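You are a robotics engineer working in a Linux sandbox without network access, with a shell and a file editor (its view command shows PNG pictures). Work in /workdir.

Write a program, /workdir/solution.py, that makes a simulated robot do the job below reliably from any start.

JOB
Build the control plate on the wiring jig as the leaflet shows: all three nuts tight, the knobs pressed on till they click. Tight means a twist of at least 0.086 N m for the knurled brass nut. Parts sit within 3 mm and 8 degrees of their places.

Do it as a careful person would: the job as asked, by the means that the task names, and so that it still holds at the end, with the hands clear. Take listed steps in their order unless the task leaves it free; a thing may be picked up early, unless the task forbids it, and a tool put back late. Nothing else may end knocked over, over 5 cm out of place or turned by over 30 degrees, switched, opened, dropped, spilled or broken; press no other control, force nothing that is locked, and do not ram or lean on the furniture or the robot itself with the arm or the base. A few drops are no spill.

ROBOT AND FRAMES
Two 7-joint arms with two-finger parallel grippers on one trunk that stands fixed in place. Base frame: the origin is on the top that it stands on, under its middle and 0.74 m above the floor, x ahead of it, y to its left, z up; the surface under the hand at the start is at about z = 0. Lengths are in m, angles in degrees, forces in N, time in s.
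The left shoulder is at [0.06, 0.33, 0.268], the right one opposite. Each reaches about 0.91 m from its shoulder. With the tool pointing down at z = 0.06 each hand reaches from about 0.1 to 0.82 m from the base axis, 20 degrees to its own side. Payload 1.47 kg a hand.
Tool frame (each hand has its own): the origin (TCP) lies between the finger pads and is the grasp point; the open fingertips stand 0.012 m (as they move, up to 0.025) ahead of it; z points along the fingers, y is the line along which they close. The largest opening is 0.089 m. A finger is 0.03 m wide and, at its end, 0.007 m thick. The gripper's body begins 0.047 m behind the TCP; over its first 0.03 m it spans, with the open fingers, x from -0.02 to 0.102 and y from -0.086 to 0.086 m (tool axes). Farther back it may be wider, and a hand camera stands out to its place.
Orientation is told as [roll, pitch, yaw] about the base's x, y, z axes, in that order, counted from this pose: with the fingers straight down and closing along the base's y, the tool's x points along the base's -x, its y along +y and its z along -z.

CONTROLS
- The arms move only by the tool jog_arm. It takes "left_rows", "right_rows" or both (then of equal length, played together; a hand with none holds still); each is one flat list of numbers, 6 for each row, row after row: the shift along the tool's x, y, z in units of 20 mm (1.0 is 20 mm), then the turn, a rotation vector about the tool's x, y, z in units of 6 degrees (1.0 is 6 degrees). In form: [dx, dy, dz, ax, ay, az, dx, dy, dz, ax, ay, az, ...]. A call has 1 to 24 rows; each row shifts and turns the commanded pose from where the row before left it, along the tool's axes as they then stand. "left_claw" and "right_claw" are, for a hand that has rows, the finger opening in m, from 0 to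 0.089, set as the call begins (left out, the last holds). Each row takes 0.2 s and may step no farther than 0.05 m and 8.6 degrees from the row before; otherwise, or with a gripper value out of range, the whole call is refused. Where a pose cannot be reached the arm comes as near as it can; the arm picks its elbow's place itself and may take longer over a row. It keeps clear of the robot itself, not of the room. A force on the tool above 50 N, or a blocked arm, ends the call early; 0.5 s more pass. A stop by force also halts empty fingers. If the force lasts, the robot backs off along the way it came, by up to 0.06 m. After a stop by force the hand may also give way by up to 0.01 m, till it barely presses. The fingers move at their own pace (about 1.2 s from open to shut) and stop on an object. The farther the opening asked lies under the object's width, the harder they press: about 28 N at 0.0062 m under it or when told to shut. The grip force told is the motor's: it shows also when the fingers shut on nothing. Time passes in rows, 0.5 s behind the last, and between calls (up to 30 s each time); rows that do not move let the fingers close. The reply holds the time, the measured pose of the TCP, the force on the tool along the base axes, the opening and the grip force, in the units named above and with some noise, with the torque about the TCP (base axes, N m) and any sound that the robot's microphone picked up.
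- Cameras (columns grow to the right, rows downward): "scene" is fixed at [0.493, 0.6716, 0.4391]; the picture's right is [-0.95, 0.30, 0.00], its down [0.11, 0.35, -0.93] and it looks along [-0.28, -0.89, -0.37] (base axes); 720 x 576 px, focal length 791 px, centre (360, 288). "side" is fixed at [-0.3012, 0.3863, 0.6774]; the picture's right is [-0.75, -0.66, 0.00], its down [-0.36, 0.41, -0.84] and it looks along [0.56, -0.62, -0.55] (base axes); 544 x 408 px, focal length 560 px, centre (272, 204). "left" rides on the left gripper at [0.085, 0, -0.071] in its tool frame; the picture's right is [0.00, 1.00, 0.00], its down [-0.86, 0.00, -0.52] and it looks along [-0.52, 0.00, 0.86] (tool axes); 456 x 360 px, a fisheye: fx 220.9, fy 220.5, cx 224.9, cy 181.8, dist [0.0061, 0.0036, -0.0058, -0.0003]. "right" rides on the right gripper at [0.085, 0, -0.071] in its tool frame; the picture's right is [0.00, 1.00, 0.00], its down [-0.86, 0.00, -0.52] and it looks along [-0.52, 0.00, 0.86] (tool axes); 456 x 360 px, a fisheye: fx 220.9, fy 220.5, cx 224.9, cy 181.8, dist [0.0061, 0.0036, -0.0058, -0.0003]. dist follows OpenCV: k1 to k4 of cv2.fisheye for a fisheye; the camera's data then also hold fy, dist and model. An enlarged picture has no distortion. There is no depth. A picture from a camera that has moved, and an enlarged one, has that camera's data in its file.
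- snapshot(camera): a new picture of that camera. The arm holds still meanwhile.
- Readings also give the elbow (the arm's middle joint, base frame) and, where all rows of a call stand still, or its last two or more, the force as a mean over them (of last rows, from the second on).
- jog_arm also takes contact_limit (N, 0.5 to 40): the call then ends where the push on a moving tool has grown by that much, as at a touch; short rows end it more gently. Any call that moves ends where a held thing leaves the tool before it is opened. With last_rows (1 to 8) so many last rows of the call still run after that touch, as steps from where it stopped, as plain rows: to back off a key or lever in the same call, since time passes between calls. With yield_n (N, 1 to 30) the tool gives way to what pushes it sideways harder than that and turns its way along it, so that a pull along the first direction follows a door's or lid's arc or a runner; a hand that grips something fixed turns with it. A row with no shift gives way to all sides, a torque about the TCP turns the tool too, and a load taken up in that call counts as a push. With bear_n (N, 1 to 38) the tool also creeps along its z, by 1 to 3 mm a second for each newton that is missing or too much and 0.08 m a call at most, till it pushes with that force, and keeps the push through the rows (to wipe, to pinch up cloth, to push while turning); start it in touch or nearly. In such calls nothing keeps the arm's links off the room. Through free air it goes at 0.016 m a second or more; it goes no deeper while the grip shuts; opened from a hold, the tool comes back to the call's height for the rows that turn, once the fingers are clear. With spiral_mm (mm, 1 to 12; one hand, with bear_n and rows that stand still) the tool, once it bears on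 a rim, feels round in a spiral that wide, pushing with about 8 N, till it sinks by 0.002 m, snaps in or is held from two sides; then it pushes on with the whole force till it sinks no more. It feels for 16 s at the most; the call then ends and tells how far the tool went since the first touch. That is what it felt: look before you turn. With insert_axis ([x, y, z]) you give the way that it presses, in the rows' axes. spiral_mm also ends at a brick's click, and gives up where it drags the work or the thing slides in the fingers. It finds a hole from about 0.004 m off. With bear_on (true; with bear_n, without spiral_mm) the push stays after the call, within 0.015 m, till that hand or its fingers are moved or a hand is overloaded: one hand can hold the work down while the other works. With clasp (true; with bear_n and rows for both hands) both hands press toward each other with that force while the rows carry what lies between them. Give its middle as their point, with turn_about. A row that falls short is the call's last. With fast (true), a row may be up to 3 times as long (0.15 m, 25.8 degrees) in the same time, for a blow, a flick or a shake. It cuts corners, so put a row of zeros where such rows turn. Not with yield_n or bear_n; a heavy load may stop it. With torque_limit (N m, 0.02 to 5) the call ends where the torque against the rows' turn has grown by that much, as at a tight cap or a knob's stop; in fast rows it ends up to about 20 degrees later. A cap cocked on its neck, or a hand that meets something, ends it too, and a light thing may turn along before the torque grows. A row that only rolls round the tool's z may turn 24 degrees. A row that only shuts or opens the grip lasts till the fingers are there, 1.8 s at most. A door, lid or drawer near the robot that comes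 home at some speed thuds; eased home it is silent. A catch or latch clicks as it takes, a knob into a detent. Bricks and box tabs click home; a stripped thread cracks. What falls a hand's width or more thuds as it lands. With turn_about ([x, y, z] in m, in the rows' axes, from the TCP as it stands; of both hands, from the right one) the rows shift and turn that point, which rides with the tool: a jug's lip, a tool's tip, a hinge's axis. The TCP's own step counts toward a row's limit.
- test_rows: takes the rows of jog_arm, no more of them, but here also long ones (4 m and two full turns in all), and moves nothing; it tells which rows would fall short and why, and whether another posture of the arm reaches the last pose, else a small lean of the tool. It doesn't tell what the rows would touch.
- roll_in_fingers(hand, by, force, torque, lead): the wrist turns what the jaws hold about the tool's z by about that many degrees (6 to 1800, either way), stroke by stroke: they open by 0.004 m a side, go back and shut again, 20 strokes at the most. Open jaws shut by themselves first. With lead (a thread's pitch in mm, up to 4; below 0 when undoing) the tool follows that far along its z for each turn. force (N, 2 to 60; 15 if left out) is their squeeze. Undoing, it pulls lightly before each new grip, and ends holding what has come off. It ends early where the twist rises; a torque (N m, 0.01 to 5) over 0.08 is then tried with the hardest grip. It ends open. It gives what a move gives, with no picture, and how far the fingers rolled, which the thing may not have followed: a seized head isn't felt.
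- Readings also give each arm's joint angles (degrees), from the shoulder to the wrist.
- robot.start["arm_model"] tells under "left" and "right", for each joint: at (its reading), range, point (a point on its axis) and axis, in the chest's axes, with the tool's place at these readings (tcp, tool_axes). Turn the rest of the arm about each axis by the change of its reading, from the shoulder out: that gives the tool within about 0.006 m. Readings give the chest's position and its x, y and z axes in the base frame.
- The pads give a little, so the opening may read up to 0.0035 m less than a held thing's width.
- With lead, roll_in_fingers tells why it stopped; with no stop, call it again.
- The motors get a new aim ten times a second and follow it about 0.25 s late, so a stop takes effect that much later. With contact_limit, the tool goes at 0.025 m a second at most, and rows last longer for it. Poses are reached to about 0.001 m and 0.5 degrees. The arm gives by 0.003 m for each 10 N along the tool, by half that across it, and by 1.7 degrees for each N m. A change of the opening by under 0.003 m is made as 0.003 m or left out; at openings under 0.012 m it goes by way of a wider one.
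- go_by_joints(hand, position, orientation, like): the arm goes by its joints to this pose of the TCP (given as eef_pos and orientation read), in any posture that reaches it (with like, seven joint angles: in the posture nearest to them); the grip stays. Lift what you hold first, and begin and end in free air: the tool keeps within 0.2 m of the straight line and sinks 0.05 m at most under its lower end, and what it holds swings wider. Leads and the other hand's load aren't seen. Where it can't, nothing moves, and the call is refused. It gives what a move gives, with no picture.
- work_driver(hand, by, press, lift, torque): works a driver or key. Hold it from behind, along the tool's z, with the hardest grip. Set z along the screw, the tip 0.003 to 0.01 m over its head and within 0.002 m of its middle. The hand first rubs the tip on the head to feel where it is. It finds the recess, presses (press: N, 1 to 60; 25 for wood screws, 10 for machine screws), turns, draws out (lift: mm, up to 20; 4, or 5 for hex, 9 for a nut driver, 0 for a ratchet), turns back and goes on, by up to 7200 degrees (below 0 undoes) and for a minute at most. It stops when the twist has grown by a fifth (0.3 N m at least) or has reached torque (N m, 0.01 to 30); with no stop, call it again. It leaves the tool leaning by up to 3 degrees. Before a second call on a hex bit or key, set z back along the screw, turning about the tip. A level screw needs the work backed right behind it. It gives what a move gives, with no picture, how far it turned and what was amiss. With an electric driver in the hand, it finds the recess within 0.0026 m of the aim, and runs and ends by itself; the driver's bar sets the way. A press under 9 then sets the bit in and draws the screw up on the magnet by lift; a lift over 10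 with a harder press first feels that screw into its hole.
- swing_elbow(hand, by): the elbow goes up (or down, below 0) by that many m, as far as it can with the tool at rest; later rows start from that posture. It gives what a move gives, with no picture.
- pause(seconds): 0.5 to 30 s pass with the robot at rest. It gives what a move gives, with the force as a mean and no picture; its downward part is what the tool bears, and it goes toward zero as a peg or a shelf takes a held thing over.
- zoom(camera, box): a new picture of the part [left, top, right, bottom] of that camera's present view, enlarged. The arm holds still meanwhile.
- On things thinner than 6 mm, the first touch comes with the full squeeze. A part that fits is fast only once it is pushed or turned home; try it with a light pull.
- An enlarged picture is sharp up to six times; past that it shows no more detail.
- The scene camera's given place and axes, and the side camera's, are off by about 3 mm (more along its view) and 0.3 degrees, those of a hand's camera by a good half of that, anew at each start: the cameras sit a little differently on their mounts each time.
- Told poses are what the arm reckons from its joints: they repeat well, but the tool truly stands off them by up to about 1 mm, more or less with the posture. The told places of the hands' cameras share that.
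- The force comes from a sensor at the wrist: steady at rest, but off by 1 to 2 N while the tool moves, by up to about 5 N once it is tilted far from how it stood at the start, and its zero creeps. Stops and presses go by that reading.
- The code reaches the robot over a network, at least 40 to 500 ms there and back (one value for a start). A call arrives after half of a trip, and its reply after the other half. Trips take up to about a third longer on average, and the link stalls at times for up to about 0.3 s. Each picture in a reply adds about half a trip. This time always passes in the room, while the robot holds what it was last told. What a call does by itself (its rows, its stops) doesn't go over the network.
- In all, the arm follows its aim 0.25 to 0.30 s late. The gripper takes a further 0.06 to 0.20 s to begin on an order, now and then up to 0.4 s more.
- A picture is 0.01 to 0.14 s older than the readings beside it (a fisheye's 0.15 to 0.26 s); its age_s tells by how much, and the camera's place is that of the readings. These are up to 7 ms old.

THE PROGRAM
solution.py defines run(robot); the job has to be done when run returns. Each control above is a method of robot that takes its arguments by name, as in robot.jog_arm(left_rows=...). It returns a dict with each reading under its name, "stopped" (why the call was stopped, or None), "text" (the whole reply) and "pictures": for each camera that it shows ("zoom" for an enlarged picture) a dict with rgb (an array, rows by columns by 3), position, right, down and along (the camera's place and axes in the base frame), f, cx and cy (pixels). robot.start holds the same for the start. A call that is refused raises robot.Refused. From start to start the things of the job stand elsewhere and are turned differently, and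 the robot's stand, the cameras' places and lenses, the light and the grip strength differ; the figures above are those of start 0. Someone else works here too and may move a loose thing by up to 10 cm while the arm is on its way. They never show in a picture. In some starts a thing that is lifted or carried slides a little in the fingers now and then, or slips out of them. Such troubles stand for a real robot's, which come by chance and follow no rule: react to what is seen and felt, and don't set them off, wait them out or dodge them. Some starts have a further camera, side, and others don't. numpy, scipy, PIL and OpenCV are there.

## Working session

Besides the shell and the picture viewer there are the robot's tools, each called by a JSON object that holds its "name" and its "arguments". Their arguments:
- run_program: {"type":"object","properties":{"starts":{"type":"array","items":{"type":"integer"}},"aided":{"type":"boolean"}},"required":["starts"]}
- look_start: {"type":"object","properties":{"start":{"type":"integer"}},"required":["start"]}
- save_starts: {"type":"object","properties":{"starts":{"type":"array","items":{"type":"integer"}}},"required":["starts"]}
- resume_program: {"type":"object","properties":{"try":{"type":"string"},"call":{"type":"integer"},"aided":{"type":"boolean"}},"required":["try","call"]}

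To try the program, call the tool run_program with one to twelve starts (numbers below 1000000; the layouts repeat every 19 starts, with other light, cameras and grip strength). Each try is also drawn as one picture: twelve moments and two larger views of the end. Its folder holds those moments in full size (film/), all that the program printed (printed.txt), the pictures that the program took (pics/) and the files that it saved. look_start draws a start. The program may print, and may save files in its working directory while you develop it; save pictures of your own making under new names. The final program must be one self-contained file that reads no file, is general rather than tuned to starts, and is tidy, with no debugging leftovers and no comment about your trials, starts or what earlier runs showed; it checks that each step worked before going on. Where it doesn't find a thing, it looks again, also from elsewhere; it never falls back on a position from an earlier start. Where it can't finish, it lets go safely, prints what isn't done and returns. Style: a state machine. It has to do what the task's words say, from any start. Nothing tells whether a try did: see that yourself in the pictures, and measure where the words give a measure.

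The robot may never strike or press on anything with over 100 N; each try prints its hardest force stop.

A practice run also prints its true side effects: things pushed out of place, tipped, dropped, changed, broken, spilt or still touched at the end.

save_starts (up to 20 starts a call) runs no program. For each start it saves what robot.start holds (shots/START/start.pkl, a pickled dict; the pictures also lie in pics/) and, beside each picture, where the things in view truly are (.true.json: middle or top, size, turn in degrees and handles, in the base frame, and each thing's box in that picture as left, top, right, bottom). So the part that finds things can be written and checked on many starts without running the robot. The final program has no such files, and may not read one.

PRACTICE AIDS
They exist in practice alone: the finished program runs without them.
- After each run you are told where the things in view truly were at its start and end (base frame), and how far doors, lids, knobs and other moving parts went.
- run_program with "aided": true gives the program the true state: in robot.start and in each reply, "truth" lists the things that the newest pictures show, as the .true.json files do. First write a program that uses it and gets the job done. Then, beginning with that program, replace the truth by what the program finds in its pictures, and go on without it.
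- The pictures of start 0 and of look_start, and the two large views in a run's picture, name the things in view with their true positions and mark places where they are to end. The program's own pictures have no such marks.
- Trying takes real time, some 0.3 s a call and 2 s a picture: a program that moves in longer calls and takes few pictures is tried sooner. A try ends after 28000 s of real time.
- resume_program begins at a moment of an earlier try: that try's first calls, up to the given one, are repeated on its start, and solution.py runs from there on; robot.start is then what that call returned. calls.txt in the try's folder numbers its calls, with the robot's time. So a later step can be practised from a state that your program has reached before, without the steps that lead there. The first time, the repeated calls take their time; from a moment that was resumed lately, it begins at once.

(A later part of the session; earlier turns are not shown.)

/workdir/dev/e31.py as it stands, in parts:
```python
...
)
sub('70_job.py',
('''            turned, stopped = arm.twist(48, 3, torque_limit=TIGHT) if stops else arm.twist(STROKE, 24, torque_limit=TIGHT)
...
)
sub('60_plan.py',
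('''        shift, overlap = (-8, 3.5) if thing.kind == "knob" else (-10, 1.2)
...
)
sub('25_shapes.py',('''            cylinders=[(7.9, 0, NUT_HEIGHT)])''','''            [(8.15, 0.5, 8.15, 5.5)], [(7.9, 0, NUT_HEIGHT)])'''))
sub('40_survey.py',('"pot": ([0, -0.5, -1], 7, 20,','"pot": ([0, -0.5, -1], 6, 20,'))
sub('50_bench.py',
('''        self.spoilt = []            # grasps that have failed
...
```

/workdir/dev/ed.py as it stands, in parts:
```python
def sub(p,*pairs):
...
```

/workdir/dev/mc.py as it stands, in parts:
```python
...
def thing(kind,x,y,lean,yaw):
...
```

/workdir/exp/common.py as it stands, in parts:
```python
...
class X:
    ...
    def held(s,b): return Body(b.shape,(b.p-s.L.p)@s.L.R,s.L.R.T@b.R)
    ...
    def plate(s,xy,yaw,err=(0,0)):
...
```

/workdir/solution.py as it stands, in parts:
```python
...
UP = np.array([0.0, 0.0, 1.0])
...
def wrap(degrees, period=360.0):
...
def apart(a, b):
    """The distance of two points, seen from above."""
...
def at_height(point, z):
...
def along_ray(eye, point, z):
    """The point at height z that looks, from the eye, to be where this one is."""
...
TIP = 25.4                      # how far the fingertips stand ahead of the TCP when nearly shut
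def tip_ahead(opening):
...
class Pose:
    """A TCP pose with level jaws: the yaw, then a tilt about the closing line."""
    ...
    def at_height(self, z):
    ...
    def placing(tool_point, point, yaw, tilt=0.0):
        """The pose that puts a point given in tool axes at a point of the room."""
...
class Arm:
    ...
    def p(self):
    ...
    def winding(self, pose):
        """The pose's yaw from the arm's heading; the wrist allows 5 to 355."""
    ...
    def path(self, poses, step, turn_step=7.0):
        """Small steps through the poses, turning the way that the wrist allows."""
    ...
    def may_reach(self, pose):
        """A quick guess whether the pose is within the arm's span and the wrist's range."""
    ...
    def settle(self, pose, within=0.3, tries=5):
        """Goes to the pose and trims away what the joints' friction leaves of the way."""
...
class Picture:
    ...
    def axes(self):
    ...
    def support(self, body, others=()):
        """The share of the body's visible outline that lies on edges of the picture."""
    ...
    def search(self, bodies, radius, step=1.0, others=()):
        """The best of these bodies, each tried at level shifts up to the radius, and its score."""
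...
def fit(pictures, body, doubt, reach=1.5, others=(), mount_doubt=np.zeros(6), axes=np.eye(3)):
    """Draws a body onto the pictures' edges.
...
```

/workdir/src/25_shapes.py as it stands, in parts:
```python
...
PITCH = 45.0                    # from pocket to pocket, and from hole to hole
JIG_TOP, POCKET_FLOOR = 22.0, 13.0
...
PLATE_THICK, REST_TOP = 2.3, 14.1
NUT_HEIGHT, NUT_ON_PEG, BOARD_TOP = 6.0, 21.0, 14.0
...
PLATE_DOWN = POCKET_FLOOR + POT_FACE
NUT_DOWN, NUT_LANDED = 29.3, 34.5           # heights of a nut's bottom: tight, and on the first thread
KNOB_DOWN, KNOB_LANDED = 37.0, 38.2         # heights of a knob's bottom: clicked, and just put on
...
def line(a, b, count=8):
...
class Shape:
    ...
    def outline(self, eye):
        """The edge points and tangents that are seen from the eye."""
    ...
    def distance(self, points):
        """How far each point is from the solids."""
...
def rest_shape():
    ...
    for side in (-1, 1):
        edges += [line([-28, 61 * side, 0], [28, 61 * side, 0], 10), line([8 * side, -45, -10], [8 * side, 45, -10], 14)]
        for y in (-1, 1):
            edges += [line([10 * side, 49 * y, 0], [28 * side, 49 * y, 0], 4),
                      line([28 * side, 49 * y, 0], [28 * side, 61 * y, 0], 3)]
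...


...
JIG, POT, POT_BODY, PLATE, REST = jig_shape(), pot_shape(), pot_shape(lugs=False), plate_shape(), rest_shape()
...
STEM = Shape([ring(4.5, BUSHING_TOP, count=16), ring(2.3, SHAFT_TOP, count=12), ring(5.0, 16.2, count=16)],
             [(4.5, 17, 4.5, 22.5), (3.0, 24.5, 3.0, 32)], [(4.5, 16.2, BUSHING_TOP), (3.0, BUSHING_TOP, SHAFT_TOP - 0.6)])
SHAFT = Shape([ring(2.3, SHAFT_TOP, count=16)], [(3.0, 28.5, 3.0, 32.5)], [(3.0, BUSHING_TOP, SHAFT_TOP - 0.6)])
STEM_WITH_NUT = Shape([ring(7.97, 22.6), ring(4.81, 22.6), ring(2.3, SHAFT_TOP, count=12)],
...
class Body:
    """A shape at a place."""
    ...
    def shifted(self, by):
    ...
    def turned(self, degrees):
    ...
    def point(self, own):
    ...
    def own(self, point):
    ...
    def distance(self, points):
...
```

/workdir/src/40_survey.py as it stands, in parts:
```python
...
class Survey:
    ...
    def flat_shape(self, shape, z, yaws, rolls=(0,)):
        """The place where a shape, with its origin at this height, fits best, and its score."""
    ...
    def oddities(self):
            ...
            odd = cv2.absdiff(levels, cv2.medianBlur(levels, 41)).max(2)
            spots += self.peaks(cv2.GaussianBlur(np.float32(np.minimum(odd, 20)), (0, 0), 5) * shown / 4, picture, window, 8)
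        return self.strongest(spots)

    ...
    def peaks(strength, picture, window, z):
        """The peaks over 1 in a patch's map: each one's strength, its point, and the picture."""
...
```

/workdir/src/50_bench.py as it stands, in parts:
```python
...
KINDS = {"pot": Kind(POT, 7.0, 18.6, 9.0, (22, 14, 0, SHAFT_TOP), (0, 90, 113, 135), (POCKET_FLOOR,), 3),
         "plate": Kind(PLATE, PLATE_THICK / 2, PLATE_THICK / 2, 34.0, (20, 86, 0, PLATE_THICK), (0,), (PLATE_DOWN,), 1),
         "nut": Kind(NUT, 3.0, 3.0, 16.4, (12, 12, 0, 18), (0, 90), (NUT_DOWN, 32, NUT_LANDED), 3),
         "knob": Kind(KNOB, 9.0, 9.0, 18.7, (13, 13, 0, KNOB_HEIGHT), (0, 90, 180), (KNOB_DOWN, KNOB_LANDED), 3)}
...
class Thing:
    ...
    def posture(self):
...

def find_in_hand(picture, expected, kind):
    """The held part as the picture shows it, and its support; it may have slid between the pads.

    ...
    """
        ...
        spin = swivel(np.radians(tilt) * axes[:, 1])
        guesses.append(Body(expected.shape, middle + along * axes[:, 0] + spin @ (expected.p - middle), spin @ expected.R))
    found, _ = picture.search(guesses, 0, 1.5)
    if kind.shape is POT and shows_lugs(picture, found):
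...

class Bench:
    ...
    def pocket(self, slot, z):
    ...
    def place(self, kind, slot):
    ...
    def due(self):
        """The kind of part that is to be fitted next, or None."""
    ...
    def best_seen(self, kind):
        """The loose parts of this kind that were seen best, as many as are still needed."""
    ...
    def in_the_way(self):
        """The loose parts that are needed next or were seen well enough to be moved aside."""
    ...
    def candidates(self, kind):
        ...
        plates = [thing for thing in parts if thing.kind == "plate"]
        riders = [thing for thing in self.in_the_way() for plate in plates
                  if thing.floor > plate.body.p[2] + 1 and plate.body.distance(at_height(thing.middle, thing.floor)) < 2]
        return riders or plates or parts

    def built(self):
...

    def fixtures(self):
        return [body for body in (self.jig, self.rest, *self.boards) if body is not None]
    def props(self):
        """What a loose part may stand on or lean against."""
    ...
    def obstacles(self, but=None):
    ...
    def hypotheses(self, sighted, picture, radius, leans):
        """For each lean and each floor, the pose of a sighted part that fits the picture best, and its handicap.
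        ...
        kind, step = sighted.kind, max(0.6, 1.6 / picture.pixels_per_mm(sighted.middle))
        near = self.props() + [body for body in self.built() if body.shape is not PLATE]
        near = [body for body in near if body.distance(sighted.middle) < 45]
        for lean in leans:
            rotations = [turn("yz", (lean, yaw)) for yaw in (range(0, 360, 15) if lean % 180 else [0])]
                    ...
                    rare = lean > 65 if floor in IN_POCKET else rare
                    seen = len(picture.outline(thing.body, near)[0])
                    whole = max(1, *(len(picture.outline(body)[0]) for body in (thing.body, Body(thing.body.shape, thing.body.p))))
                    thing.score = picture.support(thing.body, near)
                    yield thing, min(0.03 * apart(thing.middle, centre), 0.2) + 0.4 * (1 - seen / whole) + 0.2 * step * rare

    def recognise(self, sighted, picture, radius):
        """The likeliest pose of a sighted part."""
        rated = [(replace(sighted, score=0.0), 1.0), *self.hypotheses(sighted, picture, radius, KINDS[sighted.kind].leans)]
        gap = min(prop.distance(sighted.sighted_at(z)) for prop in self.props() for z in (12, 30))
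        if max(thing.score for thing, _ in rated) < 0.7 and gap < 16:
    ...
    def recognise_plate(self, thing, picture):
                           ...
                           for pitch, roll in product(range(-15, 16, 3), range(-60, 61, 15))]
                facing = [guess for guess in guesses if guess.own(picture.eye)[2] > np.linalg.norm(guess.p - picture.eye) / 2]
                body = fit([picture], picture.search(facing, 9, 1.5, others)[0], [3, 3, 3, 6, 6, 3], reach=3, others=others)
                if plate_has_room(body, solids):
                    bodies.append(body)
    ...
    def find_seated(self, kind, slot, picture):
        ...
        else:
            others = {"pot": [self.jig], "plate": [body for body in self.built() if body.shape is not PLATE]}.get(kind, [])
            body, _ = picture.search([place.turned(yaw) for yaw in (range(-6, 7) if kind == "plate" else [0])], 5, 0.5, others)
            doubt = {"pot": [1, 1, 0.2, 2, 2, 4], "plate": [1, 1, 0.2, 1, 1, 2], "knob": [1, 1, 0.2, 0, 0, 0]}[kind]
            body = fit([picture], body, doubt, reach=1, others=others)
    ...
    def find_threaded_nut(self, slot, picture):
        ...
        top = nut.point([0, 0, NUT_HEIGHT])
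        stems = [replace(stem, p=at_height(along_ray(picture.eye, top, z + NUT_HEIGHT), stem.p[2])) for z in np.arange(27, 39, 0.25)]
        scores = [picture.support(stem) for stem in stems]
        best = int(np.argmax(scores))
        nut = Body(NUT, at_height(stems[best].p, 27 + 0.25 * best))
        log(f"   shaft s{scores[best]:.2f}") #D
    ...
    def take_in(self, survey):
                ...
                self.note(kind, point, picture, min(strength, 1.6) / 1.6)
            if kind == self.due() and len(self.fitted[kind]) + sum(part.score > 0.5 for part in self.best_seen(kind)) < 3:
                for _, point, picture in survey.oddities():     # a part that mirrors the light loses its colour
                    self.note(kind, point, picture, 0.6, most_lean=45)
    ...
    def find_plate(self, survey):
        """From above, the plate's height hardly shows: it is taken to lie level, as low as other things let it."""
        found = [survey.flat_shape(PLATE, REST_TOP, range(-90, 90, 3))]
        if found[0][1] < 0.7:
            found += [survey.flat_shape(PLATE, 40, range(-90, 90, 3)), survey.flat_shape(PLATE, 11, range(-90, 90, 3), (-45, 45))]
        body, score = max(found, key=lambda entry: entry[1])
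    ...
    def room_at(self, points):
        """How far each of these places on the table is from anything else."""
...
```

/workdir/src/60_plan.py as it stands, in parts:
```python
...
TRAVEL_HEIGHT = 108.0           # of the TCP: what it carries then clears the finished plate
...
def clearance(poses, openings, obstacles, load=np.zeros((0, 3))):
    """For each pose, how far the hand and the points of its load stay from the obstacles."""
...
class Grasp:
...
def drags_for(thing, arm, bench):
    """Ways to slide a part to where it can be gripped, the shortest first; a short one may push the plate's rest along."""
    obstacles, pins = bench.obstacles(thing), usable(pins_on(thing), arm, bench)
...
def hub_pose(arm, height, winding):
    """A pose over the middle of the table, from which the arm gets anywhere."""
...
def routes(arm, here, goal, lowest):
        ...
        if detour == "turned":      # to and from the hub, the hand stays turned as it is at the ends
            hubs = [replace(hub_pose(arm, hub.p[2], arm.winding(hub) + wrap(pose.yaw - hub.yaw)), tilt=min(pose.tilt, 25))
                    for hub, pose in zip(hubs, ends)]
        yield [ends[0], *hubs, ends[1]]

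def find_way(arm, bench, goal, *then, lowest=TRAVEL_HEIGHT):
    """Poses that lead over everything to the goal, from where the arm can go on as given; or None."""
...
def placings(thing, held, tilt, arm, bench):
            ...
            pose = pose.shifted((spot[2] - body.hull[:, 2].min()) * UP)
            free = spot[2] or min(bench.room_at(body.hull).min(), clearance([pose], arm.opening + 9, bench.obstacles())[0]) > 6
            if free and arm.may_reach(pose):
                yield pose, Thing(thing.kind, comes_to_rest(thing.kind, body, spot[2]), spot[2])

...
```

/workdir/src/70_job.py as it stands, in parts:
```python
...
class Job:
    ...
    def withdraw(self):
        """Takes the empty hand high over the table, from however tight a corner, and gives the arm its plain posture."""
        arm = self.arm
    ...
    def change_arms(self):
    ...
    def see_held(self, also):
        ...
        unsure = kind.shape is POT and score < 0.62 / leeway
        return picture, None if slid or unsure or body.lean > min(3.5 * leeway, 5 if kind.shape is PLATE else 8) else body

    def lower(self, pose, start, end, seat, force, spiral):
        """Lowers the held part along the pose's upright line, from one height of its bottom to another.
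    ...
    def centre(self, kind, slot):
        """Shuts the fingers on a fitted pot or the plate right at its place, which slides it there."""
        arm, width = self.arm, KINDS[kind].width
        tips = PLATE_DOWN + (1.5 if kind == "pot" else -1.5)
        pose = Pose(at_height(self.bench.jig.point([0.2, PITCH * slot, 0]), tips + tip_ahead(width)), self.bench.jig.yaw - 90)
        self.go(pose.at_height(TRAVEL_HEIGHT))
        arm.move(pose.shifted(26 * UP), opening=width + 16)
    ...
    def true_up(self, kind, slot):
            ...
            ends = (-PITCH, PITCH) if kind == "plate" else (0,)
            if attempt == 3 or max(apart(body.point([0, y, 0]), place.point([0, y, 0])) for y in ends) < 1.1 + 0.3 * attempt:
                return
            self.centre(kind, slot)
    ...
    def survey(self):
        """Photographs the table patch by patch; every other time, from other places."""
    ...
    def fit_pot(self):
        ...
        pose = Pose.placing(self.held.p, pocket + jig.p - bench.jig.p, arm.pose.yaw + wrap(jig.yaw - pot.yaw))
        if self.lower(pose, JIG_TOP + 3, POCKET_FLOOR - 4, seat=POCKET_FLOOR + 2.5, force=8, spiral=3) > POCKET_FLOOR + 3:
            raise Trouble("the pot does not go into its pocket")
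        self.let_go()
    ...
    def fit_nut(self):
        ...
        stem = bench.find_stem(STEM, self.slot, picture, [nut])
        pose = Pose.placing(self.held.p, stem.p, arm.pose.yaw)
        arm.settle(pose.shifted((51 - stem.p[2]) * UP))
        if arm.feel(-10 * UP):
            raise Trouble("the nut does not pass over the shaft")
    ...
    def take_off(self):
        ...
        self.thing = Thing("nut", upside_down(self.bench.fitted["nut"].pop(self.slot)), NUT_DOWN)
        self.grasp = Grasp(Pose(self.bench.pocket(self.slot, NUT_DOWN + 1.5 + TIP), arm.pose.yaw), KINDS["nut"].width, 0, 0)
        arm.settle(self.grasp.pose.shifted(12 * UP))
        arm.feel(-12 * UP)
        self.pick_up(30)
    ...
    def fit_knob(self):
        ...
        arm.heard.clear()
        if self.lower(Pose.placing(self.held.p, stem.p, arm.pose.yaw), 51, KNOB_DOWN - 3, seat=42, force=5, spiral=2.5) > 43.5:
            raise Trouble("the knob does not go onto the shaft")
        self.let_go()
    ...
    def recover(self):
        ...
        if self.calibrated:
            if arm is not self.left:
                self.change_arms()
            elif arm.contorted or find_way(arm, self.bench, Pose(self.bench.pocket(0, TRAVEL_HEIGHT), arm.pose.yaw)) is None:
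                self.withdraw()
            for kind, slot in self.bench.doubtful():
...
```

```bash
cd /workdir && cp -r src /tmp/src_before_tidy && python3 - <<'E'
import sys; sys.path.insert(0,'dev')
from ed import *
sub('25_shapes.py',
('''        edges += [line([-28, 61 * side, 0], [28, 61 * side, 0], 10), line([8 * side, -45, -10], [8 * side, 45, -10], 14)]
''','''        edges += [line([-28, 61 * side, 0], [28, 61 * side, 0], 10),
                  line([8 * side, -45, -10], [8 * side, 45, -10], 14)]
'''),
('''             [(4.5, 17, 4.5, 22.5), (3.0, 24.5, 3.0, 32)], [(4.5, 16.2''','''             [(4.5, 17, 4.5, 22.5), (3.0, 24.5, 3.0, 32)],
             [(4.5, 16.2'''))
sub('40_survey.py',
('''            spots += self.peaks(cv2.GaussianBlur(np.float32(np.minimum(odd, 20)), (0, 0), 5) * shown / 4, picture, window, 8)
''','''            strength = cv2.GaussianBlur(np.float32(np.minimum(odd, 20)), (0, 0), 5) / 4
            spots += self.peaks(strength * shown, picture, window, 8)
'''))
sub('50_bench.py',
('''        guesses.append(Body(expected.shape, middle + along * axes[:, 0] + spin @ (expected.p - middle), spin @ expected.R))
''','''        origin = middle + along * axes[:, 0] + spin @ (expected.p - middle)
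        guesses.append(Body(expected.shape, origin, spin @ expected.R))
'''),
('''        riders = [thing for thing in self.in_the_way() for plate in plates
                  if thing.floor > plate.body.p[2] + 1 and plate.body.distance(at_height(thing.middle, thing.floor)) < 2]
''','''        riders = [thing for thing in self.in_the_way() for plate in plates if thing.floor > plate.body.p[2] + 1
                  and plate.body.distance(at_height(thing.middle, thing.floor)) < 2]
'''),
('''                    seen = len(picture.outline(thing.body, near)[0])
                    whole = max(1, *(len(picture.outline(body)[0]) for body in (thing.body, Body(thing.body.shape, thing.body.p))))
                    thing.score = picture.support(thing.body, near)
                    yield thing, min(0.03 * apart(thing.middle, centre), 0.2) + 0.4 * (1 - seen / whole) + 0.2 * step * rare
''','''                    thing.score, hidden = picture.support(thing.body, near), hidden_share(picture, thing.body, near)
                    yield thing, min(0.03 * apart(thing.middle, centre), 0.2) + 0.4 * hidden + 0.2 * step * rare
'''),
('''def find_in_hand(''','''def hidden_share(picture, body, others):
    """How much less of its outline a body shows than it would by itself, as it lies or upright."""
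    whole = max(len(picture.outline(alone)[0]) for alone in (body, Body(body.shape, body.p)))
    return 1 - len(picture.outline(body, others)[0]) / max(whole, 1)


def find_in_hand('''),
('''        rated = [(replace(sighted, score=0.0), 1.0), *self.hypotheses(sighted, picture, radius, KINDS[sighted.kind].leans)]
''','''        rated = [(replace(sighted, score=0.0), 1.0)]
        rated += self.hypotheses(sighted, picture, radius, KINDS[sighted.kind].leans)
'''),
('''                facing = [guess for guess in guesses if guess.own(picture.eye)[2] > np.linalg.norm(guess.p - picture.eye) / 2]
                body = fit([picture], picture.search(facing, 9, 1.5, others)[0], [3, 3, 3, 6, 6, 3], reach=3, others=others)
''','''                facing = [one for one in guesses if one.own(picture.eye)[2] > np.linalg.norm(one.p - picture.eye) / 2]
                body, _ = picture.search(facing, 9, 1.5, others)
                body = fit([picture], body, [3, 3, 3, 6, 6, 3], reach=3, others=others)
'''),
('''            others = {"pot": [self.jig], "plate": [body for body in self.built() if body.shape is not PLATE]}.get(kind, [])
            body, _ = picture.search([place.turned(yaw) for yaw in (range(-6, 7) if kind == "plate" else [0])], 5, 0.5, others)
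''','''            others = {"pot": [self.jig], "plate": self.small_built(), "knob": []}[kind]
            yaws = range(-6, 7) if kind == "plate" else [0]
            body, _ = picture.search([place.turned(yaw) for yaw in yaws], 5, 0.5, others)
'''),
('''    def fixtures(self):''','''    def small_built(self):
        return [body for body in self.built() if body.shape is not PLATE]

    def fixtures(self):'''),
('''        near = self.props() + [body for body in self.built() if body.shape is not PLATE]
        near = [body for body in near if body.distance(sighted.middle) < 45]
''','''        near = [body for body in self.props() + self.small_built() if body.distance(sighted.middle) < 45]
'''),
('''        stems = [replace(stem, p=at_height(along_ray(picture.eye, top, z + NUT_HEIGHT), stem.p[2])) for z in np.arange(27, 39, 0.25)]
''','''        heights = np.arange(27, 39, 0.25)
        stems = [replace(stem, p=at_height(along_ray(picture.eye, top, z + NUT_HEIGHT), stem.p[2])) for z in heights]
'''),
('at_height(stems[best].p, 27 + 0.25 * best))','at_height(stems[best].p, heights[best]))'),
('''            if kind == self.due() and len(self.fitted[kind]) + sum(part.score > 0.5 for part in self.best_seen(kind)) < 3:
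''','''            found = len(self.fitted[kind]) + sum(part.score > 0.5 for part in self.best_seen(kind))
            if kind == self.due() and found < KINDS[kind].count:
'''),
('''        found = [survey.flat_shape(PLATE, REST_TOP, range(-90, 90, 3))]
''','''        yaws = range(-90, 90, 3)
        found = [survey.flat_shape(PLATE, REST_TOP, yaws)]
'''),
('survey.flat_shape(PLATE, 40, range(-90, 90, 3)), survey.flat_shape(PLATE, 11, range(-90, 90, 3), (-45, 45))','survey.flat_shape(PLATE, 40, yaws), survey.flat_shape(PLATE, 11, yaws, rolls=(-45, 45))'))
sub('60_plan.py',
('''the shortest first; a short one may push the plate's rest along."""''','''the shortest first; a short one may push the rest along."""'''),
('''            hubs = [replace(hub_pose(arm, hub.p[2], arm.winding(hub) + wrap(pose.yaw - hub.yaw)), tilt=min(pose.tilt, 25))
                    for hub, pose in zip(hubs, ends)]
''','''            hubs = [replace(hub_pose(arm, hub.p[2], arm.winding(hub) + wrap(pose.yaw - hub.yaw)),
                            tilt=min(pose.tilt, 25)) for hub, pose in zip(hubs, ends)]
'''),
('''            free = spot[2] or min(bench.room_at(body.hull).min(), clearance([pose], arm.opening + 9, bench.obstacles())[0]) > 6
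            if free and arm.may_reach(pose):
''','''            room = min(bench.room_at(body.hull).min(), clearance([pose], arm.opening + 9, bench.obstacles())[0])
            if (room > 6 or spot[2] > 0) and arm.may_reach(pose):
'''))
sub('70_job.py',
('''from however tight a corner, and gives the arm its plain posture."""''','''from however tight a corner, and into its plain posture."""'''),
('''        return picture, None if slid or unsure or body.lean > min(3.5 * leeway, 5 if kind.shape is PLATE else 8) else body
''','''        askew = body.lean > min(3.5 * leeway, 5 if kind.shape is PLATE else 8)
        return picture, None if slid or unsure or askew else body
'''),
('''        arm, width = self.arm, KINDS[kind].width
        tips = PLATE_DOWN + (1.5 if kind == "pot" else -1.5)
        pose = Pose(at_height(self.bench.jig.point([0.2, PITCH * slot, 0]), tips + tip_ahead(width)), self.bench.jig.yaw - 90)
''','''        arm, jig, width = self.arm, self.bench.jig, KINDS[kind].width
        tips = PLATE_DOWN + (1.5 if kind == "pot" else -1.5)
        pose = Pose(at_height(jig.point([0.2, PITCH * slot, 0]), tips + tip_ahead(width)), jig.yaw - 90)
'''),
('''            if attempt == 3 or max(apart(body.point([0, y, 0]), place.point([0, y, 0])) for y in ends) < 1.1 + 0.3 * attempt:
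''','''            crept = max(apart(body.point([0, y, 0]), place.point([0, y, 0])) for y in ends)
            if crept < 1.1 + 0.3 * attempt or attempt == 3:
'''),
('''        if self.lower(pose, JIG_TOP + 3, POCKET_FLOOR - 4, seat=POCKET_FLOOR + 2.5, force=8, spiral=3) > POCKET_FLOOR + 3:
''','''        reached = self.lower(pose, JIG_TOP + 3, POCKET_FLOOR - 4, seat=POCKET_FLOOR + 2.5, force=8, spiral=3)
        if reached > POCKET_FLOOR + 3:
'''),
('''        self.grasp = Grasp(Pose(self.bench.pocket(self.slot, NUT_DOWN + 1.5 + TIP), arm.pose.yaw), KINDS["nut"].width, 0, 0)
        arm.settle(self.grasp.pose.shifted(12 * UP))
''','''        pose = Pose(self.bench.pocket(self.slot, NUT_DOWN + 1.5 + TIP), arm.pose.yaw)
        self.grasp = Grasp(pose, KINDS["nut"].width, 0, 0)
        arm.settle(pose.shifted(12 * UP))
'''),
('''        if self.lower(Pose.placing(self.held.p, stem.p, arm.pose.yaw), 51, KNOB_DOWN - 3, seat=42, force=5, spiral=2.5) > 43.5:
''','''        pose = Pose.placing(self.held.p, stem.p, arm.pose.yaw)
        if self.lower(pose, 51, KNOB_DOWN - 3, seat=42, force=5, spiral=2.5) > 43.5:
'''),
('''            if arm is not self.left:
                self.change_arms()
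            elif arm.contorted or find_way(arm, self.bench, Pose(self.bench.pocket(0, TRAVEL_HEIGHT), arm.pose.yaw)) is None:
''','''            over_jig = Pose(self.bench.pocket(0, TRAVEL_HEIGHT), arm.pose.yaw)
            if arm is not self.left:
                self.change_arms()
            elif arm.contorted or find_way(arm, self.bench, over_jig) is None:
'''))
E
./final.sh; awk 'length>120' solution.py | wc -l; wc -l solution.py; cp solution.py /tmp/final_candidate.py; ./build.sh
python3 dev/t5.py 053_start41 057_start85
```

```text
undefined []
once ['fit_nut', 'fit_plate', 'fit_pot', 'fit_knob']
attrs set()
long []
0
2085 solution.py
053_start41 11s rest off 0.0 0.0 first: ['pot', 'pot', 'pot']
057_start85 11s rest off 0.0 0.0 first: ['pot', 'pot', 'pot']
    MISS nut [ 336. -373.   24.] tilt 0 nearest 5.7
    MISS nut [ 386. -377.   24.] tilt 0 nearest 6.3
    MISS nut [ 436. -380.   24.] tilt 0 nearest 5.8
```

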